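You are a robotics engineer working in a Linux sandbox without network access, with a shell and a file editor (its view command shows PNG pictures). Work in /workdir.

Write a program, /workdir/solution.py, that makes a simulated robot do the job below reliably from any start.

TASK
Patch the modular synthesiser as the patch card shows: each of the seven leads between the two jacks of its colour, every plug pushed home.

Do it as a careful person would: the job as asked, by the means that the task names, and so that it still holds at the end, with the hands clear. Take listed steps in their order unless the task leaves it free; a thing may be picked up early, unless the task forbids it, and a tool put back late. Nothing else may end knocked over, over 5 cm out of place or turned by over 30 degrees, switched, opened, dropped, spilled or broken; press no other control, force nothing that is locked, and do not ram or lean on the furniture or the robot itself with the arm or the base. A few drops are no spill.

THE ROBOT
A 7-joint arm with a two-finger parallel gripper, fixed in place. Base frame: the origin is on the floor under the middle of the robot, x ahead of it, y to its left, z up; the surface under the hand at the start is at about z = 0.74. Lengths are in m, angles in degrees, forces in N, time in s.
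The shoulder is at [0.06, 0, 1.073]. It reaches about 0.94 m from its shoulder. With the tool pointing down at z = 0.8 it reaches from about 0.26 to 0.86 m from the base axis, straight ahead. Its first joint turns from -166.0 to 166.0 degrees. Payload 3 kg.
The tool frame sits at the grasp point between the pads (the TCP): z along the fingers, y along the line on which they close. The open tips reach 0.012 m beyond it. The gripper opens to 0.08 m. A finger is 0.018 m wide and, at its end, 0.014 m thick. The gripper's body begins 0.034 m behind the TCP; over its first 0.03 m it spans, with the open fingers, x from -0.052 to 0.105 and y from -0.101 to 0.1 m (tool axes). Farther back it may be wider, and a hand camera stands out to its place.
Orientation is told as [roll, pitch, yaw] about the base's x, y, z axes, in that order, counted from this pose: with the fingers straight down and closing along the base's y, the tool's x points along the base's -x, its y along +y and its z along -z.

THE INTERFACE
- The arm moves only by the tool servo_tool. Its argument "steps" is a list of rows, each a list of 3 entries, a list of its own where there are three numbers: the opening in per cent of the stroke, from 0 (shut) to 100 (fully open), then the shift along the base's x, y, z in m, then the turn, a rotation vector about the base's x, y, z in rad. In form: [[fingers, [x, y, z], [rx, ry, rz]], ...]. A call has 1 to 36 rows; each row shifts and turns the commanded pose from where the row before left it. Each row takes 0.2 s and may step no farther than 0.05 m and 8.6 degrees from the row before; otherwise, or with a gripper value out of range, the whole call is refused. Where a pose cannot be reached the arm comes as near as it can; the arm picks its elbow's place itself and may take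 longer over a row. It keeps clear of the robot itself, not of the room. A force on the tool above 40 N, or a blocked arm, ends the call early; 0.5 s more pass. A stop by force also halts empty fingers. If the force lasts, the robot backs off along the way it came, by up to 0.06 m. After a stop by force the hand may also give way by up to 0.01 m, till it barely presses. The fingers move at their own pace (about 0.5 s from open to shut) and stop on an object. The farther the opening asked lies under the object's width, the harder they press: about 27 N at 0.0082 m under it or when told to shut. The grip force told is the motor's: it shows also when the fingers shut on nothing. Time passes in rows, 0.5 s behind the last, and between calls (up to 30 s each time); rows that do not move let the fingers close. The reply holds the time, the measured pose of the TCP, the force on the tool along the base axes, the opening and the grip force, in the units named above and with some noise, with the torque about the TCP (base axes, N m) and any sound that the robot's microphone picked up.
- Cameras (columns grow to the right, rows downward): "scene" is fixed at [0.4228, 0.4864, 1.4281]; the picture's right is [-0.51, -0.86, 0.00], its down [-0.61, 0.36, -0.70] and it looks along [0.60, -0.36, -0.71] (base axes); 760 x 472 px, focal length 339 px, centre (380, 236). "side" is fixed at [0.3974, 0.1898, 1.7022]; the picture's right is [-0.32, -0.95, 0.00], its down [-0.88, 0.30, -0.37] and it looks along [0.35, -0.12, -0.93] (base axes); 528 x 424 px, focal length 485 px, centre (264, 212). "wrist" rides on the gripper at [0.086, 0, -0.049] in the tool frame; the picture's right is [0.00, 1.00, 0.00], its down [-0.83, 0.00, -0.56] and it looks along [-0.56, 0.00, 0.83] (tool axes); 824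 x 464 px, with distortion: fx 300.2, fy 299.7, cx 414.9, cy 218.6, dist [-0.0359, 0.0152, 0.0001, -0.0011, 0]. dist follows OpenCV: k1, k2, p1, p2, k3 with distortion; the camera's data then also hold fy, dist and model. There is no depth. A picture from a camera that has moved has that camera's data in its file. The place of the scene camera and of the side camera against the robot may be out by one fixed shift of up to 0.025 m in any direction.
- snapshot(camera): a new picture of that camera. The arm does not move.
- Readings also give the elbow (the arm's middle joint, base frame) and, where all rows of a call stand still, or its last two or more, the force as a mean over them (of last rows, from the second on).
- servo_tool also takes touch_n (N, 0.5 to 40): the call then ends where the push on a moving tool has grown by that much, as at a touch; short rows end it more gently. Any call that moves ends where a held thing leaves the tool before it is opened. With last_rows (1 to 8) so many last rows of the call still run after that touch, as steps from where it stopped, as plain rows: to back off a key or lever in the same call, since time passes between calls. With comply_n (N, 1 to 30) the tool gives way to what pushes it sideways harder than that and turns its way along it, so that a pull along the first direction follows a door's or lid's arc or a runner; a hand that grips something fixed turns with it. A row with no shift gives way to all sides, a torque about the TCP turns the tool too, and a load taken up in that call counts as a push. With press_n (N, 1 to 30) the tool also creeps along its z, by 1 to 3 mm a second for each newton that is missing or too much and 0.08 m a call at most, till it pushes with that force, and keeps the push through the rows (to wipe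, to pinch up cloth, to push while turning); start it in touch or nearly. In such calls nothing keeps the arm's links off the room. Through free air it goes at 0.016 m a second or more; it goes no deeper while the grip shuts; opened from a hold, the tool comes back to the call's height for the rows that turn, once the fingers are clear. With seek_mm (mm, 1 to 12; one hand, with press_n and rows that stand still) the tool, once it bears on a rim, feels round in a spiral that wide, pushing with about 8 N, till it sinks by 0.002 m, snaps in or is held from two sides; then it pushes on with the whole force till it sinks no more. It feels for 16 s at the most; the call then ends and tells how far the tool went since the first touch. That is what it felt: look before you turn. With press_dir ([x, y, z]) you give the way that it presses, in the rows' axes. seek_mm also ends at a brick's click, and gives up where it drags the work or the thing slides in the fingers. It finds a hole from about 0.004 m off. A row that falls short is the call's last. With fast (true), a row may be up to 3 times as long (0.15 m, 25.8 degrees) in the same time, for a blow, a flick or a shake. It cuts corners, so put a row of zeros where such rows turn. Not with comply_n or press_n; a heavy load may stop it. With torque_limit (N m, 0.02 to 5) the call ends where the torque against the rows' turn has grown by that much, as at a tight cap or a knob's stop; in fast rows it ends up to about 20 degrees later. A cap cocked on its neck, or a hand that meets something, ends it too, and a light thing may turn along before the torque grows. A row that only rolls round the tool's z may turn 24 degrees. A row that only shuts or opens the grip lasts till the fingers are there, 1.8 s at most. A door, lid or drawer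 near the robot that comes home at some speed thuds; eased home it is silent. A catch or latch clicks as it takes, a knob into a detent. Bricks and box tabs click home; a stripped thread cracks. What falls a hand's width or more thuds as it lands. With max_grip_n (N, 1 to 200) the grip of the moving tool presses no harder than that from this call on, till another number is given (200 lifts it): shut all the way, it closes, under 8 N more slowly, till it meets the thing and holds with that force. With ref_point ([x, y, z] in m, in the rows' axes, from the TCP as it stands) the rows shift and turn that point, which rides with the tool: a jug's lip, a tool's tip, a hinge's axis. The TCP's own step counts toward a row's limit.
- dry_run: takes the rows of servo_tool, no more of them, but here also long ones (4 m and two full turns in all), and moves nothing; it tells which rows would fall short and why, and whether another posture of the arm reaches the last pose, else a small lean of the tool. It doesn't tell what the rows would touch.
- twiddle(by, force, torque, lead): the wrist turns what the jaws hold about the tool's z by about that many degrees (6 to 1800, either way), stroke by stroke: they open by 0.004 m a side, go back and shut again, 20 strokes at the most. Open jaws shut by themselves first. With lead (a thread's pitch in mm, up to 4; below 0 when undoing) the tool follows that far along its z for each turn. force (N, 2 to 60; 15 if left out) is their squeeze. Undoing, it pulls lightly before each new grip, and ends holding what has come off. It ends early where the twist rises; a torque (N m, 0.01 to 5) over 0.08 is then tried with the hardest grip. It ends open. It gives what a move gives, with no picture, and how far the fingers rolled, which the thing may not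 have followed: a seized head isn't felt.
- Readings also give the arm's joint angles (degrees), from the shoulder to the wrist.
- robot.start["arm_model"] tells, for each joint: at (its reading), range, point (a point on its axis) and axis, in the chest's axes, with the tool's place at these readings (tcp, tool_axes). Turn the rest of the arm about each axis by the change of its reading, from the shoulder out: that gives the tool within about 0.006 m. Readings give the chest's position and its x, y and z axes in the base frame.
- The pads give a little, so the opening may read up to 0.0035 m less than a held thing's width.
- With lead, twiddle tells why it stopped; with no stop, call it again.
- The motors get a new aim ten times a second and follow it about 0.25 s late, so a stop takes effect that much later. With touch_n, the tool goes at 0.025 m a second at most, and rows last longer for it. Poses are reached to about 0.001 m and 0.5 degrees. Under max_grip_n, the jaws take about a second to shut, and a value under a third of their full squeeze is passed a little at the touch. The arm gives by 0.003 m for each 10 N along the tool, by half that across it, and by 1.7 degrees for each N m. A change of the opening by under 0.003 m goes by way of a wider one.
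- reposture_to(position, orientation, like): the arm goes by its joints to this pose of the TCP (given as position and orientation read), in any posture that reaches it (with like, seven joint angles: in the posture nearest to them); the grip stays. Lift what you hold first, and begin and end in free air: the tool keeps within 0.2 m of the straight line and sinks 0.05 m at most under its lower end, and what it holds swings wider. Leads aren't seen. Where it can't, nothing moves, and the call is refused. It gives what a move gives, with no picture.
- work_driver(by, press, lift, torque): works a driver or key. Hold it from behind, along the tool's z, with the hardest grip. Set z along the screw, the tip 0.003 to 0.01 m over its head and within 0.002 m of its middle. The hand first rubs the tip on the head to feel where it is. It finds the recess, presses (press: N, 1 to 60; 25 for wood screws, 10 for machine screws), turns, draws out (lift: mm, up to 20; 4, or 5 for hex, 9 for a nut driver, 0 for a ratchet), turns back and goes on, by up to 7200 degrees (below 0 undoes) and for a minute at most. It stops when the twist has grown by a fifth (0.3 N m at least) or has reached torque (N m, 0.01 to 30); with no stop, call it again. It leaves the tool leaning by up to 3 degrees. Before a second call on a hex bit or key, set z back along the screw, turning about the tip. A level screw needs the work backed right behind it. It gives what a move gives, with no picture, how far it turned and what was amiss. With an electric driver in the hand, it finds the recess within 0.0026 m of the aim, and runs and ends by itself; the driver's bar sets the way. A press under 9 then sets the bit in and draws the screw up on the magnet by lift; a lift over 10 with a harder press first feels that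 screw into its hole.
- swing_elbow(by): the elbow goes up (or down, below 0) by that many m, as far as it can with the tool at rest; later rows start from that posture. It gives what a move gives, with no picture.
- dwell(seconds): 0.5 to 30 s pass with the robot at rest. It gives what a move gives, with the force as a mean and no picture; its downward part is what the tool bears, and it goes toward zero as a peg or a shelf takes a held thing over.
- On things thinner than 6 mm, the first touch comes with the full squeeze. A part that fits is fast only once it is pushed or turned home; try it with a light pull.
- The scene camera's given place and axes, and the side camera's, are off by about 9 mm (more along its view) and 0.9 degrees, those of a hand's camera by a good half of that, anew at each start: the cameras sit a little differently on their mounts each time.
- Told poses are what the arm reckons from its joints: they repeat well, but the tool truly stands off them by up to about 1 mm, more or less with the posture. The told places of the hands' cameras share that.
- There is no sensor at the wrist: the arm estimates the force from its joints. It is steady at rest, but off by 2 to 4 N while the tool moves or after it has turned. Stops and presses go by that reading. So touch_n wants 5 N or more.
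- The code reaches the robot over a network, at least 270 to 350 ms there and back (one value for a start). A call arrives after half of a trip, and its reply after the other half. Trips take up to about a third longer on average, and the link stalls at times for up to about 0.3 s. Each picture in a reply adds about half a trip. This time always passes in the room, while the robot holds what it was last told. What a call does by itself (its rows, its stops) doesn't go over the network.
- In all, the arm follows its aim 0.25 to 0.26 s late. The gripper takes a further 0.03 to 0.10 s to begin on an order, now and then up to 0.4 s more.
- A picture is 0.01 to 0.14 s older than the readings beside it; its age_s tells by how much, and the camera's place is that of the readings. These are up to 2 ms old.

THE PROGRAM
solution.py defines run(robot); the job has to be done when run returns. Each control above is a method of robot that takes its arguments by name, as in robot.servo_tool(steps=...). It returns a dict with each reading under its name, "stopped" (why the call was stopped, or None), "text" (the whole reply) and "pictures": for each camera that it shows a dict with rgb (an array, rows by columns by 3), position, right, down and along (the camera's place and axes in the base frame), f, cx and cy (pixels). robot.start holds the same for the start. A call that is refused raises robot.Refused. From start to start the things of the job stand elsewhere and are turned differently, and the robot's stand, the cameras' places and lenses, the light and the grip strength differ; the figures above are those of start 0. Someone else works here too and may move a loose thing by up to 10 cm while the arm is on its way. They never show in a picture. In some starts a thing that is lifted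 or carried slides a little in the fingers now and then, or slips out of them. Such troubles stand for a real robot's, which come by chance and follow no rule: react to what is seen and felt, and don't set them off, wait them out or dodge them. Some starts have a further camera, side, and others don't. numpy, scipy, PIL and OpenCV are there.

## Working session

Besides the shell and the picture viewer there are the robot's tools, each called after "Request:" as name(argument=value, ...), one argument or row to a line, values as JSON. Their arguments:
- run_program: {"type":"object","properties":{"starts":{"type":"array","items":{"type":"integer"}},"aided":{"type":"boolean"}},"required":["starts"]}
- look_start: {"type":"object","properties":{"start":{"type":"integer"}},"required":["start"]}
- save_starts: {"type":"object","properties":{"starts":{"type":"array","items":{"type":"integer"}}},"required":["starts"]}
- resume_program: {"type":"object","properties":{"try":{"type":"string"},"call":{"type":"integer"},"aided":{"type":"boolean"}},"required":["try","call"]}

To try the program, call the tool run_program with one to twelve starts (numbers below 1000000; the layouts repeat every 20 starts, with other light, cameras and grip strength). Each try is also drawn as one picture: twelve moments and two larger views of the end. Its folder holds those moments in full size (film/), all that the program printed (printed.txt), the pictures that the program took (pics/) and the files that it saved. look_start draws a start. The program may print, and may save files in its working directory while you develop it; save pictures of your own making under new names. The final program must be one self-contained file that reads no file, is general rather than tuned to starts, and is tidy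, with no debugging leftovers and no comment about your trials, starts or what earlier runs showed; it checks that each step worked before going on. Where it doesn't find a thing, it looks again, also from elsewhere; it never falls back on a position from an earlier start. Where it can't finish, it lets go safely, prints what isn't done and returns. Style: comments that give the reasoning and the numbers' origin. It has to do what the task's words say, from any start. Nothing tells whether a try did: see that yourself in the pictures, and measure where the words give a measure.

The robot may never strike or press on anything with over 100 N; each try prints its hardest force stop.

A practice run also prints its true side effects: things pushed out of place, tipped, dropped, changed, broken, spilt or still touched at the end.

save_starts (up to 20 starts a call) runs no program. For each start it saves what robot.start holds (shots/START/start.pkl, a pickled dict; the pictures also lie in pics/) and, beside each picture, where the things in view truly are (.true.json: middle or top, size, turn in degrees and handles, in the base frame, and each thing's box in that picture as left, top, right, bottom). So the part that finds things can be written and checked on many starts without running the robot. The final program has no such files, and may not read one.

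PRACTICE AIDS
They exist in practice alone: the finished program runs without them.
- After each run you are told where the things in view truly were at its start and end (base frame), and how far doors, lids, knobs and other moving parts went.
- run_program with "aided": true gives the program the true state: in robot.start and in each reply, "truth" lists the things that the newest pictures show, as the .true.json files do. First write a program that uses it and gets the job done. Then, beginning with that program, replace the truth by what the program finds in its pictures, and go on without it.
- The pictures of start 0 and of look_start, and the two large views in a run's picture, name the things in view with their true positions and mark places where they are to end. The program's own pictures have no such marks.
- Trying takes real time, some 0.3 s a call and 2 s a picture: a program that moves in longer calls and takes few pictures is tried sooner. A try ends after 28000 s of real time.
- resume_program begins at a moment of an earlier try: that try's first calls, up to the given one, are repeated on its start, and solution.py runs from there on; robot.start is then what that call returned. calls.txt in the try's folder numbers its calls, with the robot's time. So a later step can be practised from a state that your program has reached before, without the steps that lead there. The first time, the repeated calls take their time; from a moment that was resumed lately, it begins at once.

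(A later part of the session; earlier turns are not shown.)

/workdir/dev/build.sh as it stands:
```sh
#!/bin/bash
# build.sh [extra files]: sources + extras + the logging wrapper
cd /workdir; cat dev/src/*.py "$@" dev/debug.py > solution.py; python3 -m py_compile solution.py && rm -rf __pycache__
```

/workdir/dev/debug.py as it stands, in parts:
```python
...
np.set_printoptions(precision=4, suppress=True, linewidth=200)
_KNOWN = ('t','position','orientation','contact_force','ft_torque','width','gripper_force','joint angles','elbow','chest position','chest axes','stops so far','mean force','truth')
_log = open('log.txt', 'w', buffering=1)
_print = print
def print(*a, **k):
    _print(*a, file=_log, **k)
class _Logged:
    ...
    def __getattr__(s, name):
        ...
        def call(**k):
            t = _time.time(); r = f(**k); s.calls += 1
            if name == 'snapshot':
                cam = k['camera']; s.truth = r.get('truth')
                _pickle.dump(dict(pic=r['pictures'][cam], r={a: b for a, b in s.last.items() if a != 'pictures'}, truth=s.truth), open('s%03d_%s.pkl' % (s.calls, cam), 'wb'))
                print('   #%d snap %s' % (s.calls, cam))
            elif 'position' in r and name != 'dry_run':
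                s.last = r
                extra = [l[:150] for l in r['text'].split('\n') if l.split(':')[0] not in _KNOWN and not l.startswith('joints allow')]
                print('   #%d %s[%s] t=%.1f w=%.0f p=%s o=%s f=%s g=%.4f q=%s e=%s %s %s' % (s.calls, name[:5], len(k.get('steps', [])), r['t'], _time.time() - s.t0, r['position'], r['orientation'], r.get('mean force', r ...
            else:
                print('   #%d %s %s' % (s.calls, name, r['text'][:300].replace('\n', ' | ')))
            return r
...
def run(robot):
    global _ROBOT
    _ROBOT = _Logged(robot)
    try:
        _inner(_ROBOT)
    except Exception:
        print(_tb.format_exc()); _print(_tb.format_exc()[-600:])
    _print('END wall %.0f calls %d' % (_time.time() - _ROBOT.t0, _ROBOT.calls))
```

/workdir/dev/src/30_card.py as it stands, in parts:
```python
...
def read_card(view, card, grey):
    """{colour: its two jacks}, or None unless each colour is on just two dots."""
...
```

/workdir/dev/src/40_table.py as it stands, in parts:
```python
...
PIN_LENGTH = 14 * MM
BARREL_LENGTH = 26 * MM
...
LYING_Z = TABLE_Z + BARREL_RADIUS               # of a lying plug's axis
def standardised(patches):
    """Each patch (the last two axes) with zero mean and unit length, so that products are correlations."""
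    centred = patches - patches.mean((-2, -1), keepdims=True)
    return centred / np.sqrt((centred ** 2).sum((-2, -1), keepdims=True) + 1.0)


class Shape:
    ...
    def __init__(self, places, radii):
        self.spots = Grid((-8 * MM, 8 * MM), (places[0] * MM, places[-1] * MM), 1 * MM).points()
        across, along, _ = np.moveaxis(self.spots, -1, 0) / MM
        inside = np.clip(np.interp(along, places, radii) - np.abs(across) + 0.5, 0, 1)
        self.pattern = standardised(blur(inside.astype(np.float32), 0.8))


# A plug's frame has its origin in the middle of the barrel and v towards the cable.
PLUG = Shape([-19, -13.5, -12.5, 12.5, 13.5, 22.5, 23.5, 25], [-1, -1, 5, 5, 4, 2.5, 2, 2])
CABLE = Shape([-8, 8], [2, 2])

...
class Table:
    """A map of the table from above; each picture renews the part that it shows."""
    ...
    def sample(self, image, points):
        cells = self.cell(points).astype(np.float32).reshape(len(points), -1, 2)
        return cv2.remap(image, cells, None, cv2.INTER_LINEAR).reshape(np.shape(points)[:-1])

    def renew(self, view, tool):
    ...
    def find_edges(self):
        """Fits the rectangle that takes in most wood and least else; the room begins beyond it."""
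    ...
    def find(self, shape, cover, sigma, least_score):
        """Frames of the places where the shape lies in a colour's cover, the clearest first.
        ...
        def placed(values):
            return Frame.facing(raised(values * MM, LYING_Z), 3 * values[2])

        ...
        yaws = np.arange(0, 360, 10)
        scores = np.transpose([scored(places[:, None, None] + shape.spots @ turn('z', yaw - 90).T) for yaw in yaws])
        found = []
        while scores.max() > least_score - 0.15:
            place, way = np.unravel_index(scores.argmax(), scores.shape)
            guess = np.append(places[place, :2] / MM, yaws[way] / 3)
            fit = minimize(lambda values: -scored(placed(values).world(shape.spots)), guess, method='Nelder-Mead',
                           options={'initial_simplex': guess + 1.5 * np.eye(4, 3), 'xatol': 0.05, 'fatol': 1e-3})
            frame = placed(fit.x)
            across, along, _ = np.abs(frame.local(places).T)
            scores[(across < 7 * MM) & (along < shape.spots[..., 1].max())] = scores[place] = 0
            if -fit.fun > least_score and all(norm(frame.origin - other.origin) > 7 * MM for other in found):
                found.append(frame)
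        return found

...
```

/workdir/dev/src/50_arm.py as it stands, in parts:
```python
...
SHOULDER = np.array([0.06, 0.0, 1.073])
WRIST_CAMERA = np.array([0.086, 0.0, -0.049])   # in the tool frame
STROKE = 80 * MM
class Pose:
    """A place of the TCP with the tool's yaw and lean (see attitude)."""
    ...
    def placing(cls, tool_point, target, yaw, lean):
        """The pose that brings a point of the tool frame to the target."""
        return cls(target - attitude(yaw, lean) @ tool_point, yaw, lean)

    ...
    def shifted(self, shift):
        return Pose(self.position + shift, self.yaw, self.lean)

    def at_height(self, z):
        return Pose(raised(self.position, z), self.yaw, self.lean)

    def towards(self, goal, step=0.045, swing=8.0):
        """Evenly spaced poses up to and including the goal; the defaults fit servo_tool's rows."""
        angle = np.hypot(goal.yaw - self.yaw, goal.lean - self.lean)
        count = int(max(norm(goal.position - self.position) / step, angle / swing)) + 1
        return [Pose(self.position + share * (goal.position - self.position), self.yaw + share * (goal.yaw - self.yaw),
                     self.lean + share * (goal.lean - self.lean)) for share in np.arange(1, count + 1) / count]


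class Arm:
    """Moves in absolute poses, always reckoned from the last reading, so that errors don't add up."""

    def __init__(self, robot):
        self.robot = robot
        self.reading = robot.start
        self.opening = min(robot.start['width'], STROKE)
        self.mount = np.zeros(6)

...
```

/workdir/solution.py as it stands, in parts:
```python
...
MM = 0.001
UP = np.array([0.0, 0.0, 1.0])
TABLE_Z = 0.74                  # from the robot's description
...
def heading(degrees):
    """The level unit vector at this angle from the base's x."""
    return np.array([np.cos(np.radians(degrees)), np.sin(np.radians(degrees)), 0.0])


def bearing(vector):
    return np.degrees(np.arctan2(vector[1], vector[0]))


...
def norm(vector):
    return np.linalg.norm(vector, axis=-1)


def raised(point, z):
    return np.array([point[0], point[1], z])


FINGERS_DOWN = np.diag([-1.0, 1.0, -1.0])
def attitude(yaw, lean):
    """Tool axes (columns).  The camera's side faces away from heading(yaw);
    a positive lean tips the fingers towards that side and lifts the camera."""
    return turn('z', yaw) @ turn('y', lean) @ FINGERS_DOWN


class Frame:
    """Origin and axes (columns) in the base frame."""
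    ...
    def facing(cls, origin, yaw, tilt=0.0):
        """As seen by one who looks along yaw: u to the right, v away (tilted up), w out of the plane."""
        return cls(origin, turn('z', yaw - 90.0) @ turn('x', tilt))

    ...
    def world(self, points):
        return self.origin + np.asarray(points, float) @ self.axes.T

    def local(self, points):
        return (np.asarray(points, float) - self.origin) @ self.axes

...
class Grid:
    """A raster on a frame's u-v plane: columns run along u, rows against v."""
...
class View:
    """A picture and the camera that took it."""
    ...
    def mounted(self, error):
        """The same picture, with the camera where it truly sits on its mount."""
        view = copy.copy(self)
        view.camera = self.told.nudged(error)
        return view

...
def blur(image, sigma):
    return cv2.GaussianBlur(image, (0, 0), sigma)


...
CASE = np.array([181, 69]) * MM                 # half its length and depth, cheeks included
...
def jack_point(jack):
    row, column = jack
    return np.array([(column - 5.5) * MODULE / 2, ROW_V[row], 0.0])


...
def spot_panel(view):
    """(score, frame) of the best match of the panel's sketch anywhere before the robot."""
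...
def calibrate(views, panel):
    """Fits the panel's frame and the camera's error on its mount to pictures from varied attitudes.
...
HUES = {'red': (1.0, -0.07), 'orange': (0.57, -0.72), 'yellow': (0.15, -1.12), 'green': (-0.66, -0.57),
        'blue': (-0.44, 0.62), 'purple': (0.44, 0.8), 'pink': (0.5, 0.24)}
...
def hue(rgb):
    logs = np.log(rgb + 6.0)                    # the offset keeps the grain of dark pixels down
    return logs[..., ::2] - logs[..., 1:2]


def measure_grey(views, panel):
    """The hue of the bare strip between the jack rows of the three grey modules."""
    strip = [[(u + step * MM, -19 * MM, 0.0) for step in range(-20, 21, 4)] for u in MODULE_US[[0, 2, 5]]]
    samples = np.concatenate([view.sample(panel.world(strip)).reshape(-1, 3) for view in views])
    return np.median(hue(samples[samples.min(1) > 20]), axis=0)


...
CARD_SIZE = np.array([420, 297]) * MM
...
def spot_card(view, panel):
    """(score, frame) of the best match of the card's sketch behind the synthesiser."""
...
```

```bash
cd /workdir; python3 - <<'E'
s=open('dev/src/40_table.py').read()
s=s.replace('''            frame = placed(fit.x)
            across, along, _ = np.abs(frame.local(places).T)
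            scores[(across < 7 * MM) & (along < shape.spots[..., 1].max())] = scores[place] = 0
            if -fit.fun > least_score and all(norm(frame.origin - other.origin) > 7 * MM for other in found):
                found.append(frame)
''','''            frame = placed(fit.x)
            scores[shape.takes_in(frame, places)] = scores[place] = 0
            if -fit.fun > least_score and not any(shape.takes_in(other, frame.origin) for other in found):
                found.append(frame)
''')
s=s.replace('''        self.pattern = standardised(blur(inside.astype(np.float32), 0.8))
''','''        self.pattern = standardised(blur(inside.astype(np.float32), 0.8))
        self.half_size = np.array([7, places[-1]]) * MM

    def takes_in(self, frame, points):
        return (np.abs(frame.local(points)[..., :2]) < self.half_size).all(-1)
''')
open('dev/src/40_table.py','w').write(s)
s=open('dev/src/50_arm.py').read()
i=s.index('class Arm:')
s=s[:i]+'''class Mishap(Exception):
    """A step did not work; the job can go on from a fresh look."""


class Arm:
    """Moves in absolute poses, always reckoned from the last reading, so that errors don't add up."""

    def __init__(self, robot):
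        self.robot = robot
        self.reading = robot.start
        self.opening = min(robot.start['width'], STROKE)
        self.mount = np.zeros(6)

    @property
    def tool(self):
        turned = Rotation.from_euler('xyz', self.reading['orientation'], degrees=True).as_matrix()
        return Frame(self.reading['position'], turned @ FINGERS_DOWN)

    @property
    def pose(self):
        tool = self.tool
        yaw = bearing(tool.axes[:, 1]) - 90.0
        return Pose(tool.origin, yaw, np.degrees(np.arctan2(-tool.axes[:, 2] @ heading(yaw), -tool.axes[2, 2])))

    @property
    def width(self):
        return self.reading['width']

    def _row(self, shift=(0, 0, 0), rotation=(0, 0, 0)):
        return [100 * self.opening / STROKE, [float(x) for x in shift], [float(x) for x in rotation]]

    def _rows(self, goals, step, swing):
        rows, pose, frame = [], self.pose, self.tool
        for goal in goals:
            for pose in pose.towards(goal, step, swing):
                rotation = Rotation.from_matrix(pose.frame.axes @ frame.axes.T).as_rotvec()
                rows.append(self._row(pose.position - frame.origin, rotation))
                frame = pose.frame
        return rows

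    def _run(self, rows, **options):
        """Runs the rows and tells why they stopped early, if they did."""
        for first in range(0, len(rows), 36):
            self.reading = self.robot.servo_tool(steps=rows[first:first + 36], **options)
            if self.reading['stopped']:
                return self.reading['stopped']
        return None

    def move(self, *goals, step=0.045):
        """Through free air: any stop, or ending away from the last goal, is a mishap."""
        stop = self._run(self._rows(goals, step, 7.5))
        if stop:
            raise Mishap(stop)
        if norm(self.tool.origin - goals[-1].position) > 15 * MM:
            raise Mishap('the arm fell short')

    def press(self, goal, force):
        """Slowly towards the goal, till the push has grown by the force at most."""
        self._run(self._rows([goal], 2 * MM, 7.5), touch_n=force)

    def reaches(self, *goals):
        return 'fall short' not in self.robot.dry_run(steps=self._rows(goals, 0.1, 25.0)[:36])['text']

    def reposture(self, pose, joints):
        angles = Rotation.from_matrix(pose.frame.axes @ FINGERS_DOWN).as_euler('xyz', degrees=True)
        try:
            self.reading = self.robot.reposture_to(position=pose.position.tolist(), orientation=angles.tolist(),
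                                                   like=[float(angle) for angle in joints])
        except self.robot.Refused as refusal:
            raise Mishap(refusal)

    def fingers(self, opening):
        self.opening = opening
        self._run([self._row()] * 3)

    def look(self):
        return View(self.robot.snapshot(camera='wrist')['pictures']['wrist']).mounted(self.mount)
'''
open('dev/src/50_arm.py','w').write(s)
E
cat > dev/src/60_grips.py <<'E'


# ---------------------------------------------------------------- choosing a grip
# A plug lies level and has to go in upright.  The hand takes it leaning 45 degrees over the
# cable and plugs it leaning 45 degrees the other way: more either way, and the hand's body or
# its camera would meet the table.  A lead that can't be taken so is first pinched from above
# and laid out in front of the synthesiser.

PLUG_LEAN = 45.0
PLUG_AXIS = attitude(0, PLUG_LEAN).T @ -heading(0)      # towards the pin, in the tool frame
PLUG_BELOW = attitude(0, PLUG_LEAN).T @ -UP
GRIP_BEHIND_FRONT = 21 * MM                     # the pads then bear on the barrel's rear half
APPROACH_OPENING = 18 * MM
HOVER = 60 * MM                                 # back along the fingers: the camera then looks past them


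def hand_outline():
    """Points on the hand in the tool frame, from the robot's description and from side views."""
    fingers = [(x, side * y, z) for x in (-9, 9) for side in (-1, 1) for y, z in ((23, 12), (30, -25))]
    body = [(side * x, y, z) for side in (-1, 1) for x, z in ((20, -34), (32, -60), (32, -90))
            for y in range(-100, 101, 20)]
    camera = [(x, y, z) for x, z in ((-52, -44), (60, -34), (105, -34), (105, -70)) for y in (-40, 0, 40)]
    wrist = [65 * heading(angle) + z * UP for angle in range(0, 360, 30) for z in (-110, -150, -200, -270)]
    return np.array(fingers + body + camera + wrist) * MM


HAND = hand_outline()


def touch_height(lean):
    """The TCP's height when the fingertips are on the table; measured by touch at several leans."""
    return np.interp(abs(lean), [0, 15, 25], [0.7522, 0.7543, 0.755])


def within_reach(pose):
    """The wrist lies 0.21 m behind the TCP and 0.088 m off the tool's axis; the arm spans 0.70 m to it."""
    along = pose.frame.axes[:, 2]
    way = pose.position - 0.2104 * along - SHOULDER
    ahead = way @ along
    span = np.hypot(ahead, norm(way - ahead * along) - 0.088)
    turned = pose.yaw - bearing(pose.position - SHOULDER)
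    return span < 0.69 and norm(pose.position[:2]) > 0.29 and -110 < turned < 200


def clearance(pose, panel, card):
    """The hand's distance from the card and from the synthesiser with its knobs and plugs."""
    points = pose.frame.world(HAND)
    u, v, w = panel.local(points).T
    from_case = np.max([np.abs(u) - CASE[0], np.abs(v) - CASE[1], w - 35 * MM], axis=0)
    u, v, w = card.local(points).T
    from_card = np.max([np.abs(u) - CARD_SIZE[0] / 2, w, points[:, 2] - 1.0], axis=0)
    return min(from_case.min(), from_card.min())


class Grip:
    """A way to take a lead: by a plug, ready for a jack, or by a pinch that only serves to move it."""

    def __init__(self, piece, pose, ready, cost):
        self.piece, self.pose, self.ready, self.cost = piece, pose, ready, cost

    @classmethod
    def on_plug(cls, plug):
        place = plug.world([0, GRIP_BEHIND_FRONT - BARREL_LENGTH / 2, 0])
        return cls(plug, Pose(raised(place, touch_height(PLUG_LEAN)), plug.yaw, PLUG_LEAN), True, 0.0)

    @classmethod
    def pinches(cls, piece, cost):
        """A limp lead turns into line with the pads, so these may be askew; a lean gains reach."""
        for askew in (0, -18, 18, -35, 35):
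            for yaw in piece.yaw + askew + np.array([0, 180]):
                for lean in (0, -15, 15, -30, 30):
                    # The fingertips' middle, or their lower corner when leaning, comes down on the lead.
                    tips = np.array([-7 * MM * np.sign(lean), 0, 12 * MM])
                    pose = Pose.placing(tips, piece.origin, yaw, lean).at_height(touch_height(lean))
                    yield cls(piece, pose, False, cost + abs(askew) / 35 + abs(lean) / 40)

    @property
    def hover(self):
        return self.pose.shifted(-HOVER * self.pose.frame.axes[:, 2])

    def is_like(self, other, distance):
        return (self.ready == other.ready and norm(self.pose.position - other.pose.position) < distance
                and abs(self.pose.yaw - other.pose.yaw) < 15 and self.pose.lean == other.pose.lean)


def possible_grips(table, colour, with_pinches):
    """The grips that the map and the room allow, each with a cost."""
    cover = table.cover(colour)
    plugs = table.find(PLUG, cover, 3.5, 0.75)
    grips = [Grip.on_plug(plug) for plug in plugs]
    if with_pinches:
        for plug in plugs:
            grips += Grip.pinches(plug, 3.0)
        for cable in table.find(CABLE, cover, 1.2, 0.8):
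            # Held near one end, the lead hangs with its plugs far apart.
            from_end = min([norm(cable.origin - plug.origin) for plug in plugs] + [0.15])
            grips += Grip.pinches(cable, 4.5 + 10 * from_end)
    for grip in grips:
        if not within_reach(grip.pose):
            continue
        room = min(clearance(pose, table.panel, table.card) for pose in (grip.pose, grip.hover))
        overhang = table.overhang(grip.hover.frame.world(HAND)).max()
        clutter = table.clutter(colour, grip.piece, grip.pose.yaw)
        if room < 4 * MM or (grip.ready and (clutter > 25 or overhang > 0.0)):
            continue
        grip.cost += clutter / 15 + max(0, 1 - room / 0.02) + 60 * max(0, overhang + 0.01)
        yield grip
E
cat > dev/src/70_job.py <<'E'


# ---------------------------------------------------------------- the job

TRAVEL_Z = TABLE_Z + 0.24       # the hand clears the plugged leads' arches
HANG_Z = TABLE_Z + 0.50         # a hanging lead clears the synthesiser
HANG_LENGTH = 0.38              # from the held plug to the far pin

# Camera places in the panel's frame (mm), with the hand's yaw from the panel's and its lean.
CARD_STATIONS = [(0, -300, 330, 0, -27), (-60, -220, 300, -10, -30), (60, -220, 300, 10, -30)]
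CLOSE_STATIONS = [(-100, -120, 170, -45, 5), (0, -120, 170, 0, 10), (100, -120, 170, 45, 5), (0, -170, 100, 0, -20)]
TABLE_STATIONS = [(260, -80, 310, -30, 10), (200, -230, 330, -20, 20), (0, -250, 300, 0, 30),
                  (-200, -230, 330, 20, 20), (-260, -80, 310, 30, 10)]
HOME_STATION = (0, -250, 300, 0, 15)


class Job:
    def __init__(self, robot):
        self.arm = Arm(robot)
        self.start_pictures = robot.start['pictures']
        self.panel = self.table = self.grey = self.patch = None
        self.seated = {}                        # jack: the colour that is in it
        self.failed_grips = []
        self.below = None                       # how far the held plug's axis passes from the TCP

    # ------------------------------------------------------------ looking

    def station(self, u, v, height, yaw, lean):
        return Pose.placing(WRIST_CAMERA, self.panel.world(np.array([u, v, height]) * MM), self.panel.yaw + yaw, lean)

    def look_from(self, station):
        self.arm.move(self.station(*station))
        return self.arm.look()

    def map_table(self):
        self.table.renew(self.arm.look(), self.arm.tool)

    def survey(self):
        self.arm.opening = APPROACH_OPENING
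        _, self.panel = max((spot_panel(View(self.start_pictures[camera])) for camera in ('scene', 'wrist')),
                            key=lambda found: found[0])
        overview = self.look_from(CARD_STATIONS[0])
        _, self.panel = spot_panel(overview)
        views = [self.look_from(station) for station in CLOSE_STATIONS]
        self.panel, self.arm.mount, counts = calibrate(views + [overview], self.panel)
        print('panel', self.panel.origin, self.panel.yaw, counts)
        self.grey = measure_grey([view.mounted(self.arm.mount) for view in views], self.panel)
        overview = overview.mounted(self.arm.mount)
        score, card = spot_card(overview, self.panel)
        self.patch = read_card(overview, card, self.grey)
        print('card', score, self.patch)
        self.table = Table(self.panel, card, self.grey)
        self.arm.move(self.station(*HOME_STATION))
        for station in TABLE_STATIONS:
            self.arm.move(self.station(*station))
            self.map_table()
        self.table.find_edges()
        print('table', self.table.top.origin, self.table.top.yaw, self.table.half_size)

    def go_home(self):
        """Up and in front of the synthesiser, with the elbow up and the wrist unfolded."""
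        arm, home = self.arm, self.station(*HOME_STATION)
        pose = arm.pose
        if pose.position[2] < TRAVEL_Z:
            arm.move(pose.at_height(TRAVEL_Z) if pose.lean > -40 else
                     Pose(raised((pose.position + home.position) / 2, TRAVEL_Z), pose.yaw, -35))
        joints = arm.reading['joint angles']
        if abs(joints[2]) > 30 or abs(joints[4]) > 60:
            azimuth = bearing(home.position - SHOULDER)
            arm.reposture(home, [azimuth, -10, 0, 135, 0, 70, azimuth - home.yaw])
        else:
            arm.move(home)

    # ------------------------------------------------------------ taking hold

    def best_grip(self, colour, with_pinches, planned=None):
        def cost(grip):
            return (grip.cost + sum(2.0 for failed in self.failed_grips if grip.is_like(failed, 20 * MM))
                    - (1.0 if planned and grip.is_like(planned, 12 * MM) else 0.0))

        return min(possible_grips(self.table, colour, with_pinches), key=cost, default=None)

    def close_in(self, colour, with_pinches):
        """Hovers over the best grip and returns it as seen from there, or None if there is none."""
        arm = self.arm
        grip = self.best_grip(colour, with_pinches)
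        for _ in range(5):
            if grip is None:
                return None
            print('grip', colour, grip.ready, grip.pose.position, round(grip.pose.yaw), grip.pose.lean, round(grip.cost, 1))
            way = [grip.hover.at_height(TABLE_Z + 0.19), grip.hover]
            if arm.pose.position[2] < TABLE_Z + 0.19:
                way.insert(0, arm.pose.at_height(TABLE_Z + 0.19))
            if not arm.reaches(*way, grip.pose):
                self.failed_grips += [grip] * 5
                grip = self.best_grip(colour, with_pinches)
                continue
            arm.move(*way)
            self.map_table()
            planned, grip = grip, self.best_grip(colour, with_pinches, grip)
            if grip and grip.is_like(planned, 12 * MM):
                return grip
        raise Mishap('no steady grip')

    def take(self, colour, grip):
        arm = self.arm
        self.failed_grips.append(grip)
        arm.move(grip.pose.shifted(-14 * MM * grip.pose.frame.axes[:, 2]), step=0.02)
        arm.move(grip.pose, step=0.004)
        arm.fingers(0.0)
        self.below = arm.tool.origin[2] - LYING_Z
        arm.move(arm.pose.shifted(0.02 * UP), step=0.01)
        if not (7.5 * MM if grip.ready else 1 * MM) < arm.width < 10.5 * MM:
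            raise Mishap('the fingers did not get the lead alone')
        if grip.ready:
            self.held_tip(colour)
        self.failed_grips.pop()

    def held_tip(self, colour):
        """Where the held plug's pin ends, in the tool frame.

        Along the axis the picture changes from the barrel's colour to bare metal, whatever lies behind.
        """
        view, tool = self.arm.look(), self.arm.tool
        pitch = 0.25 * MM
        along = np.arange(6 * MM, 42 * MM, pitch)
        strip = [[step * PLUG_AXIS + self.below * PLUG_BELOW + (0, side * MM, 0) for side in (-1, -0.5, 0, 0.5, 1)]
                 for step in along]
        way = np.array(HUES[colour])
        strength = (hue(view.sample(tool.world(strip)).mean(1)) - self.grey) @ way / (way @ way)
        half = 12
        drop = np.convolve(strength, np.repeat([-1 / half, 1 / half], half), 'valid')
        edge = along[drop.argmax() + half] - pitch / 2
        print('held', colour, round(edge / MM, 1), round(drop.max(), 2), round(self.below / MM, 1))
        if drop.max() < 0.25 or not 7.5 * MM < self.arm.width < 10.5 * MM:
            raise Mishap('no plug sits between the pads')
        return (edge + PIN_LENGTH) * PLUG_AXIS + self.below * PLUG_BELOW

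    def hang(self):
        """Lifts the held lead till it hangs free."""
        pose = self.arm.pose
        inward = min(1.0, 0.64 / norm(pose.position[:2]))
        self.arm.move(Pose(raised(pose.position * (2 + inward) / 3, TABLE_Z + 0.15), pose.yaw, pose.lean),
                      Pose(raised(pose.position * inward, HANG_Z), pose.yaw, 0.0))

    def crowding(self, colour, start, end, width):
        """Area (square mm) of other leads in a lane on the table."""
        lane = Frame.facing(start, bearing(end - start))
        spots = lane.world(Grid((-width / 2, width / 2), (0, norm(end - start)), 2 * MM).points())
        others = self.table.covered * self.table.on_top - self.table.cover(colour)
        return 4 * self.table.sample(others, spots).sum()

    def lay_out(self, colour):
        """Trails the pinched lead across the free table in front of the synthesiser and lets go."""
        def cost(lane):
            start, end = lane
            grip = Grip.on_plug(Frame.facing(start, bearing(end - start)))
            return (self.crowding(colour, start, end, 0.07) / 300 + self.crowding(colour, start, (start + end) / 2, 0.1) / 100
                    + 100 * max(0, self.table.overhang(np.array(lane)).max() + 0.07)
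                    + 100 * max(0, 0.36 - min(norm(start[:2]), norm(end[:2]), norm(start[:2] + end[:2]) / 2))
                    + 100 * max(0, 0.03 - clearance(grip.pose, self.panel, self.table.card)))

        lanes = [(self.table.frame.world([u - side * 0.16, v, 0]), self.table.frame.world([u + side * 0.16, v + slant, 0]))
                 for u in (-0.08, 0.0, 0.08) for v in np.arange(-0.32, -0.17, 0.035) for slant in (-0.04, 0.0, 0.04)
                 for side in (-1, 1)]
        start, end = min(lanes, key=cost)
        yaw = bearing(end - start)
        self.hang()
        self.arm.move(Pose(raised(start, HANG_Z), self.arm.pose.yaw, 0))
        self.arm.move(Pose(raised(start, TABLE_Z + HANG_LENGTH), yaw, 0), Pose(raised(end, TABLE_Z + 0.02), yaw, 0), step=0.03)
        self.arm.fingers(APPROACH_OPENING)

    # ------------------------------------------------------------ plugging

    def plug_yaw(self, jack):
        row, column = jack
        return self.panel.yaw + (12 if (row, column + 1) in self.seated else 22)

    def over(self, tip, point, height, yaw):
        return Pose.placing(tip, self.panel.world(point + height * UP), yaw, -PLUG_LEAN)

    def carry_first(self, colour, jack):
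        """Lands the hanging plug well in front of the jack and draws the cable out straight from there."""
        arm, target = self.arm, raised(self.panel.world(jack_point(jack)), TABLE_Z)

        def cost(angle):
            way = -heading(self.panel.yaw + angle)
            return (abs(angle) / 20 + self.crowding(colour, target + 0.21 * way, target + 0.31 * way, 0.07) / 100
                    + 100 * max(0, self.table.overhang(target + 0.3 * way) + 0.03))

        angle = min(range(-25, 26, 5), key=cost)
        way = -heading(self.panel.yaw + angle)
        reach = next((far for far in np.arange(0.30, 0.22, -0.01) if self.table.overhang(target + far * way) < -0.03), 0.22)
        print('lane', angle, reach)
        tip = self.held_tip(colour)
        swung = self.panel.yaw + 55
        self.hang()
        arm.move(Pose(raised(target + reach * way, HANG_Z), swung, 0))
        arm.move(Pose(raised(target + reach * way, TABLE_Z + HANG_LENGTH), swung, 0),
                 Pose(raised(target + 0.19 * way, TABLE_Z + 0.29), swung, -25),
                 Pose(raised(target + 0.08 * way, TABLE_Z + 0.19), swung - 5, -PLUG_LEAN),
                 self.over(tip, jack_point(jack), 45 * MM, self.plug_yaw(jack)), step=0.03)

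    def carry_second(self, colour, first, jack):
        """Takes the free plug to its jack by way of the knobs, so that the slack comes to lie behind the jacks."""
        arm, tip = self.arm, self.held_tip(colour)
        anchor, target = jack_point(first), jack_point(jack)
        middle = (anchor + target) / 2
        swung = self.panel.yaw + 50
        arm.move(Pose(self.panel.world([anchor[0], -0.16, 0.13]), swung, 0),
                 self.over(tip, np.array([middle[0], -0.08, 0]), 0.16, swung),
                 self.over(tip, np.array([middle[0], 0.05, 0]), 0.16, swung),
                 self.over(tip, np.array([middle[0], 0.05, 0]), 0.07, swung),
                 self.over(tip, target, 0.06, swung - 10),
                 self.over(tip, target, 0.045, self.plug_yaw(jack)), step=0.03)

    def gap(self, tip):
        """Between the panel and the held barrel."""
        return self.panel.local(self.arm.tool.world(tip))[2] + PIN_LENGTH

    def insert(self, colour, jack):
        arm, yaw = self.arm, self.plug_yaw(jack)
        tip = self.held_tip(colour)
        if not arm.reaches(self.over(tip, jack_point(jack), -20 * MM, yaw)):
            arm.move(self.over(tip, jack_point(jack), 0.11, yaw))
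            azimuth = bearing(arm.pose.position - SHOULDER)
            arm.reposture(arm.pose, [azimuth + 35, 28, -35, 125, 145, 15, -135])
        ahead = self.panel.axes.T @ heading(yaw)
        for shift in np.array([0, 3, -3, 6, -6]) * MM:
            aim = jack_point(jack) + shift * ahead
            arm.move(self.over(tip, aim, 10 * MM, yaw), step=0.015)
            arm.move(self.over(tip, aim, 4 * MM, yaw), step=0.003)
            arm.press(self.over(tip, aim, -7 * MM, yaw), 13)
            tip = self.held_tip(colour)
            print('poke', shift, self.panel.local(arm.tool.world(tip)) - aim, round(self.gap(tip) / MM, 1))
            if self.gap(tip) < 11.5 * MM:
                break
        else:
            raise Mishap('the pin did not find the jack')
        for _ in range(3):
            arm.press(arm.pose.shifted(-(self.gap(tip) + 2.5 * MM) * UP), 15)
            snapped = 'snap' in arm.reading['text']
            tip = self.held_tip(colour)
            print('push', snapped, round(self.gap(tip) / MM, 1))
            if snapped or self.gap(tip) < 0.3 * MM:
                break
        else:
            raise Mishap('the plug did not go home')
        self.seated[jack] = colour
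        arm.fingers(14 * MM)
        back = -arm.tool.axes[:, 2]
        arm.move(arm.pose.shifted(0.03 * back), arm.pose.shifted(0.05 * back + 0.04 * UP), step=0.015)
        arm.opening = APPROACH_OPENING

    def unplug(self, colour, jack):
        arm, yaw = self.arm, self.plug_yaw(jack)
        self.below = touch_height(PLUG_LEAN) - LYING_Z
        tip = (GRIP_BEHIND_FRONT + PIN_LENGTH) * PLUG_AXIS + self.below * PLUG_BELOW
        hold = self.over(tip, jack_point(jack), -PIN_LENGTH, yaw)
        back = -hold.frame.axes[:, 2]
        arm.move(Pose(hold.position + 0.1 * back + 0.07 * UP, yaw + 30, -PLUG_LEAN), hold.shifted(0.05 * back))
        arm.move(hold, step=0.01)
        arm.fingers(0.0)
        arm.move(hold.shifted(0.03 * UP), step=0.003)
        del self.seated[jack]

    def recover(self):
        """After a mishap: lays down whatever is in the fingers, in front of the synthesiser."""
        arm = self.arm
        if arm.opening == 0.0 and arm.width > 1 * MM:
            if arm.pose.position[2] > TABLE_Z + 0.045:
                arm.move(arm.pose.shifted(0.06 * UP), Pose(self.panel.world([0, -0.17, 0.13]), self.panel.yaw + 50, 0))
                arm.move(Pose(raised(self.panel.world([0, -0.24, 0]), TABLE_Z + 0.02), self.panel.yaw, 20))
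        arm.fingers(APPROACH_OPENING)

    def patch_lead(self, colour):
        first, second = self.patch[colour]
        self.go_home()
        self.map_table()
        if first not in self.seated:
            cover = self.table.cover(colour)
            middle = np.median(self.table.points[cover > 0.5], axis=0)
            nearest = min(TABLE_STATIONS, key=lambda station: norm(self.station(*station).position[:2] - middle[:2]))
            self.arm.move(self.station(*nearest))
            self.map_table()
            grip = self.close_in(colour, True)
            if grip is None:
                raise Mishap('no grip')
            self.take(colour, grip)
            if grip.ready:
                self.carry_first(colour, first)
                self.insert(colour, first)
            else:
                self.lay_out(colour)
        else:
            grip = self.close_in(colour, False)
            if grip:
                self.take(colour, grip)
                self.carry_second(colour, first, second)
                self.insert(colour, second)
            else:
                self.go_home()
                self.unplug(colour, first)
                self.carry_first(colour, first)
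                self.insert(colour, first)

    def run(self):
        self.survey()
        for colour in sorted(self.patch, key=lambda colour: self.patch[colour][0][1]):
            for _ in range(7):
                if all(jack in self.seated for jack in self.patch[colour]):
                    break
                print('=====', colour, len(self.seated))
                try:
                    self.patch_lead(colour)
                except Mishap as mishap:
                    print('MISHAP', mishap)
                    self.recover()
        self.go_home()
        self.arm.look()
        print('seated', len(self.seated))


def run(robot):
    Job(robot).run()
E
python3 - <<'E'
s=open('/workdir/dev/debug.py').read()
s=s.replace("""    _print('END wall""","""    _print(''.join(l for l in open('log.txt') if l.startswith(('MISHAP','seated')))[:500], end='')
    _print('END wall""")
open('/workdir/dev/debug.py','w').write(s)
E
dev/build.sh; wc -l solution.py
```

```text
1146 solution.py
```

Request:
run_program(
  starts=[0,1,7],
  aided=true,
)

```text
start 0: the program ran to its end; ended at 2175 s after 1127 calls; force stops 0; side effects: none; picture: runs/010_start0/film.png
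truly, at the start (base frame, m): red modular lead middle [0.846, 0.308, 0.743]; red patch plug middle [0.843, 0.2, 0.745], turned 166.0 degrees; red patch plug middle [0.884, 0.207, 0.745], turned 171.0 degrees; blue modular lead middle [0.76, 0.362, 0.743]; blue patch plug middle [0.731, 0.257, 0.745], turned 5.0 degrees; blue patch plug middle [0.772, 0.254, 0.745], turned 155.0 degrees; pink modular lead middle [0.652, 0.361, 0.743]; pink patch plug middle [0.61, 0.261, 0.745], turned -1.0 degrees; pink patch plug middle [0.651, 0.253, 0.745], turned 148.0 degrees; yellow modular lead middle [0.504, 0.237, 0.743]; yellow patch plug middle [0.448, 0.144, 0.745], turned -10.0 degrees; yellow patch plug middle [0.487, 0.129, 0.745], turned 45.0 degrees; green modular lead middle [0.798, -0.346, 0.743]; green patch plug middle [0.772, -0.241, 0.745], turned 170.0 degrees; green patch plug middle [0.814, -0.239, 0.745], turned 28.0 degrees; orange modular lead middle [0.695, -0.343, 0.743]
truly, at the end (base frame, m): red modular lead middle [0.664, 0.065, 0.801]; red patch plug middle [0.683, 0.051, 0.801], turned 26.0 degrees; red patch plug middle [0.575, 0.071, 0.748], turned -144.0 degrees; blue modular lead middle [0.628, 0.004, 0.787]; blue patch plug middle [0.625, 0.015, 0.745], turned 20.0 degrees; blue patch plug middle [0.695, -0.003, 0.801], turned 35.0 degrees; pink modular lead middle [0.529, -0.07, 0.758]; pink patch plug middle [0.463, -0.111, 0.747], turned -154.0 degrees; pink patch plug middle [0.498, 0.022, 0.745], turned 123.0 degrees; yellow modular lead middle [0.679, 0.091, 0.821]; yellow patch plug middle [0.689, 0.024, 0.801], turned -148.0 degrees; yellow patch plug middle [0.575, 0.05, 0.756], turned -73.0 degrees; green modular lead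 middle [0.663, 0.037, 0.817]; green patch plug middle [0.575, -0.039, 0.747], turned -167.0 degrees; green patch plug middle [0.701, -0.031, 0.802], turned 29.0 degrees; orange modular lead middle [0.385, -0.009, 0.745]
MISHAP no grip
MISHAP stopped in row 3: the held thing left the tool; the commanded pose is now the measured one
MISHAP no grip
MISHAP the plug did not go home
MISHAP the pin did not find the jack
MISHAP the plug did not go home
MISHAP the plug did not go home
MISHAP no plug sits between the pads
MISHAP no plug sits between the pads
MISHAP no plug sits between the pads
MISHAP the plug did not go home
seated 5
END wall 2308 calls 1127

start 1: the program ran to its end; ended at 2256 s after 1154 calls; force stops 0; side effects: none; picture: runs/010_start1/film.png
truly, at the start (base frame, m): red modular lead middle [0.862, 0.247, 0.743]; red patch plug middle [0.841, 0.141, 0.745], turned 157.0 degrees; red patch plug middle [0.883, 0.14, 0.745], turned 161.0 degrees; blue modular lead middle [0.694, 0.293, 0.743]; blue patch plug middle [0.708, 0.186, 0.745], turned 29.0 degrees; blue patch plug middle [0.748, 0.199, 0.745], turned 178.0 degrees; pink modular lead middle [0.558, 0.207, 0.743]; pink patch plug middle [0.547, 0.102, 0.745], turned 14.0 degrees; pink patch plug middle [0.583, 0.1, 0.745], turned 173.0 degrees; yellow modular lead middle [0.487, 0.216, 0.743]; yellow patch plug middle [0.445, 0.115, 0.745], turned 10.0 degrees; yellow patch plug middle [0.484, 0.108, 0.745], turned 29.0 degrees; green modular lead middle [0.728, -0.425, 0.744]; green patch plug middle [0.754, -0.309, 0.745], turned 80.0 degrees; green patch plug middle [0.793, -0.35, 0.745], turned -16.0 degrees; orange modular lead middle [0.701, -0.459, 0.743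]
truly, at the end (base frame, m): red modular lead middle [0.723, 0.042, 0.82]; red patch plug middle [0.633, 0.039, 0.766], turned -80.0 degrees; red patch plug middle [0.713, -0.03, 0.801], turned 16.0 degrees; blue modular lead middle [0.694, -0.005, 0.825]; blue patch plug middle [0.711, -0.086, 0.801], turned -177.0 degrees; blue patch plug middle [0.633, -0.063, 0.747], turned 8.0 degrees; pink modular lead middle [0.563, -0.087, 0.751]; pink patch plug middle [0.492, -0.066, 0.745], turned -145.0 degrees; pink patch plug middle [0.618, -0.124, 0.745], turned 118.0 degrees; yellow modular lead middle [0.673, 0.015, 0.808]; yellow patch plug middle [0.712, -0.058, 0.801], turned 18.0 degrees; yellow patch plug middle [0.543, 0.004, 0.745], turned -95.0 degrees; green modular lead middle [0.693, -0.061, 0.819]; green patch plug middle [0.608, -0.061, 0.755], turned 36.0 degrees; green patch plug middle [0.71, -0.114, 0.801], turned -146.0 degrees; orange modular lead middle [0.387, 0.083, 0.757]
MISHAP the plug did not go home
MISHAP no plug sits between the pads
MISHAP no steady grip
MISHAP no plug sits between the pads
MISHAP the plug did not go home
MISHAP no plug sits between the pads
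MISHAP no plug sits between the pads
seated 5
END wall 2302 calls 1154

start 7: the program ran to its end; ended at 2100 s after 1027 calls; force stops 8, the hardest at 57 N; side effects: none; picture: runs/010_start7/film.png
truly, at the start (base frame, m): red modular lead middle [0.811, 0.373, 0.743]; red patch plug middle [0.825, 0.266, 0.745], turned 39.0 degrees; red patch plug middle [0.865, 0.279, 0.745], turned 173.0 degrees; blue modular lead middle [0.802, 0.257, 0.743]; blue patch plug middle [0.786, 0.164, 0.745], turned -15.0 degrees; blue patch plug middle [0.825, 0.148, 0.745], turned 151.0 degrees; pink modular lead middle [0.631, 0.386, 0.743]; pink patch plug middle [0.624, 0.277, 0.745], turned 18.0 degrees; pink patch plug middle [0.666, 0.283, 0.745], turned 167.0 degrees; yellow modular lead middle [0.487, 0.219, 0.743]; yellow patch plug middle [0.506, 0.112, 0.745], turned 32.0 degrees; yellow patch plug middle [0.545, 0.128, 0.745], turned 86.0 degrees; green modular lead middle [0.767, -0.354, 0.743]; green patch plug middle [0.769, -0.246, 0.745], turned 162.0 degrees; green patch plug middle [0.81, -0.255, 0.745], turned 11.0 degrees; orange modular lead middle [0.763, -0.2, 0.743]
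truly, at the end (base frame, m): red modular lead middle [0.597, 0.083, 0.782]; red patch plug middle [0.505, 0.107, 0.745], turned 122.0 degrees; red patch plug middle [0.658, 0.064, 0.802], turned 165.0 degrees; blue modular lead middle [0.59, 0.084, 0.8]; blue patch plug middle [0.466, 0.046, 0.745], turned -84.0 degrees; blue patch plug middle [0.662, 0.008, 0.801], turned -142.0 degrees; pink modular lead middle [0.587, -0.125, 0.798]; pink patch plug middle [0.671, -0.131, 0.801], turned 41.0 degrees; pink patch plug middle [0.566, 0.001, 0.745], turned 152.0 degrees; yellow modular lead middle [0.6, 0.106, 0.801]; yellow patch plug middle [0.66, 0.036, 0.801], turned 116.0 degrees; yellow patch plug middle [0.461, 0.065, 0.746], turned -70.0 degrees; green modular lead middle [0.375, 0.09, 0.749]; green patch plug middle [0.332, -0.053, 0.745], turned -177.0 degrees; green patch plug middle [0.348, 0.225, 0.745], turned -36.0 degrees; orange modular lead middle [0.459, 0.02, 0.765]
MISHAP the plug did not go home
MISHAP stopped in row 4: the force on the tool passed its limit at 40 N (the readings are from after the stop); the commanded pose is now the measured one
MISHAP stopped in row 4: the force on the tool passed its limit at 40 N (the readings are from after the stop); the commanded pose is now the measured one
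MISHAP the fingers did not get the lead alone
MISHAP the plug did not go home
MISHAP the plug did not go home
MISHAP stopped in row 12: the force on the tool END wall 2153 calls 1027
```

```bash
cd /workdir; grep -v "^   #" runs/010_start0/log.txt | cut -c1-150 | head -120
```

```text
panel [0.702  0.0134 0.7903] 12.98510529984685 [44, 46, 44, 46, 47]
card 0.5796287 {'red': [('back', 4), ('front', 0)], 'orange': [('back', 8), ('front', 1)], 'yellow': [('back', 5), ('front', 2)], 'green': [('back', 7
table [ 0.6369 -0.0594  0.744 ] -2.0148947001531496 [0.5275 0.38  ]
===== red 0
MISHAP no grip
===== red 0
grip red False [0.8124 0.3615 0.755 ] 58 -30 7.8
MISHAP stopped in row 3: the held thing left the tool; the commanded pose is now the measured one
===== red 0
grip red False [0.8276 0.2522 0.755 ] 142 30 7.5
MISHAP no grip
===== red 0
grip red False [0.8102 0.359  0.755 ] 40 -30 8.5
===== red 0
grip red False [ 0.3775 -0.029   0.7522] 110 0 3.0
===== red 0
grip red True [0.4347 0.0497 0.755 ] 111 45.0 0.0
held red 19.9 0.65 9.6
lane 0 0.3
held red 19.9 0.65 9.6
held red 19.4 0.92 9.6
held red 19.1 0.78 9.6
poke 0.0 [ 0.0003  0.0004 -0.0058] 8.2
held red 12.4 0.92 9.6
push True 7.6
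===== red 1
lane 0 0.3
held red 20.1 0.84 10.0
held red 19.6 0.95 10.0
held red 19.4 0.85 10.0
poke 0.0 [ 0.0004  0.001  -0.0056] 8.4
held red 13.4 0.91 10.0
push True 7.7
===== yellow 1
grip yellow True [0.4525 0.1554 0.755 ] 70 45.0 0.0
held yellow 20.1 0.65 10.3
lane 0 0.3
held yellow 20.1 0.65 10.3
held yellow 19.4 1.01 10.3
held yellow 19.6 0.93 10.3
poke 0.0 [ 0.0005  0.0001 -0.0056] 8.4
held yellow 13.4 0.91 10.3
push True 6.9
===== yellow 2
lane 0 0.3
held yellow 20.4 0.91 10.0
held yellow 20.6 1.06 10.0
held yellow 20.1 0.94 10.0
poke 0.0 [ 0.      0.0006 -0.006 ] 8.0
held yellow 14.4 0.84 10.0
push True 6.6
===== yellow 2
lane 0 0.3
held yellow 20.4 0.94 10.0
held yellow 19.6 0.96 10.0
held yellow 20.4 0.94 10.0
poke 0.0 [ 0.0005 -0.0002 -0.0066] 7.4
held yellow 14.9 0.9 10.0
push True 6.3
===== yellow 2
lane 0 0.3
held yellow 20.4 0.87 10.0
held yellow 20.9 0.94 10.0
held yellow 20.6 0.98 10.0
poke 0.0 [ 0.0005 -0.0003 -0.0056] 8.4
held yellow 15.6 0.92 10.0
push True 5.5
===== yellow 2
lane 0 0.3
held yellow 20.6 0.9 10.0
held yellow 20.1 1.09 10.0
held yellow 20.4 0.96 10.0
poke 0.0 [ 0.0002  0.0005 -0.0061] 7.9
held yellow 14.1 0.87 10.0
push True 7.2
===== yellow 2
lane 0 0.3
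held yellow 20.4 0.94 10.0
held yellow 20.4 1.04 10.0
held yellow 20.6 0.94 10.0
poke 0.0 [ 0.0002 -0.0002 -0.0063] 7.7
held yellow 14.4 0.86 10.0
push True 6.6
===== yellow 2
lane 0 0.3
held yellow 20.9 0.9 10.0
held yellow 20.4 0.99 10.0
held yellow 19.9 0.92 10.0
poke 0.0 [ 0.0002  0.0003 -0.0066] 7.4
held yellow 13.9 0.91 10.0
push True 7.1
===== blue 2
grip blue False [0.7694 0.2595 0.7522] -76 0 4.0
===== blue 2
grip blue False [ 0.3945 -0.1671  0.7522] 109 0 3.0
===== blue 2
grip blue True [0.3601 0.1524 0.755 ] 57 45.0 0.0
held blue 20.9 0.59 9.9
lane 0 0.3
held blue 20.9 0.59 9.9
held blue 20.6 0.75 9.9
held blue 20.4 0.72 9.9
poke 0.0 [ 0.0005 -0.0003 -0.006 ] 8.0
held blue 15.4 0.91 9.9
push True 5.7
===== blue 3
lane 0 0.3
held blue 20.6 0.84 10.0
held blue 20.4 0.75 10.0
held blue 20.6 0.75 10.0
poke 0.0 [ 0.0002  0.0007 -0.0067] 7.3
held blue 15.1 0.95 10.0
push True 6.0
===== blue 3
lane 0 0.3
held blue 20.1 0.74 10.0
held blue 19.6 0.74 10.0
held blue 19.4 0.72 10.0
poke 0.0 [ 0.0005 -0.0001  0.0009] 14.9
held blue 18.9 0.71 10.0
```

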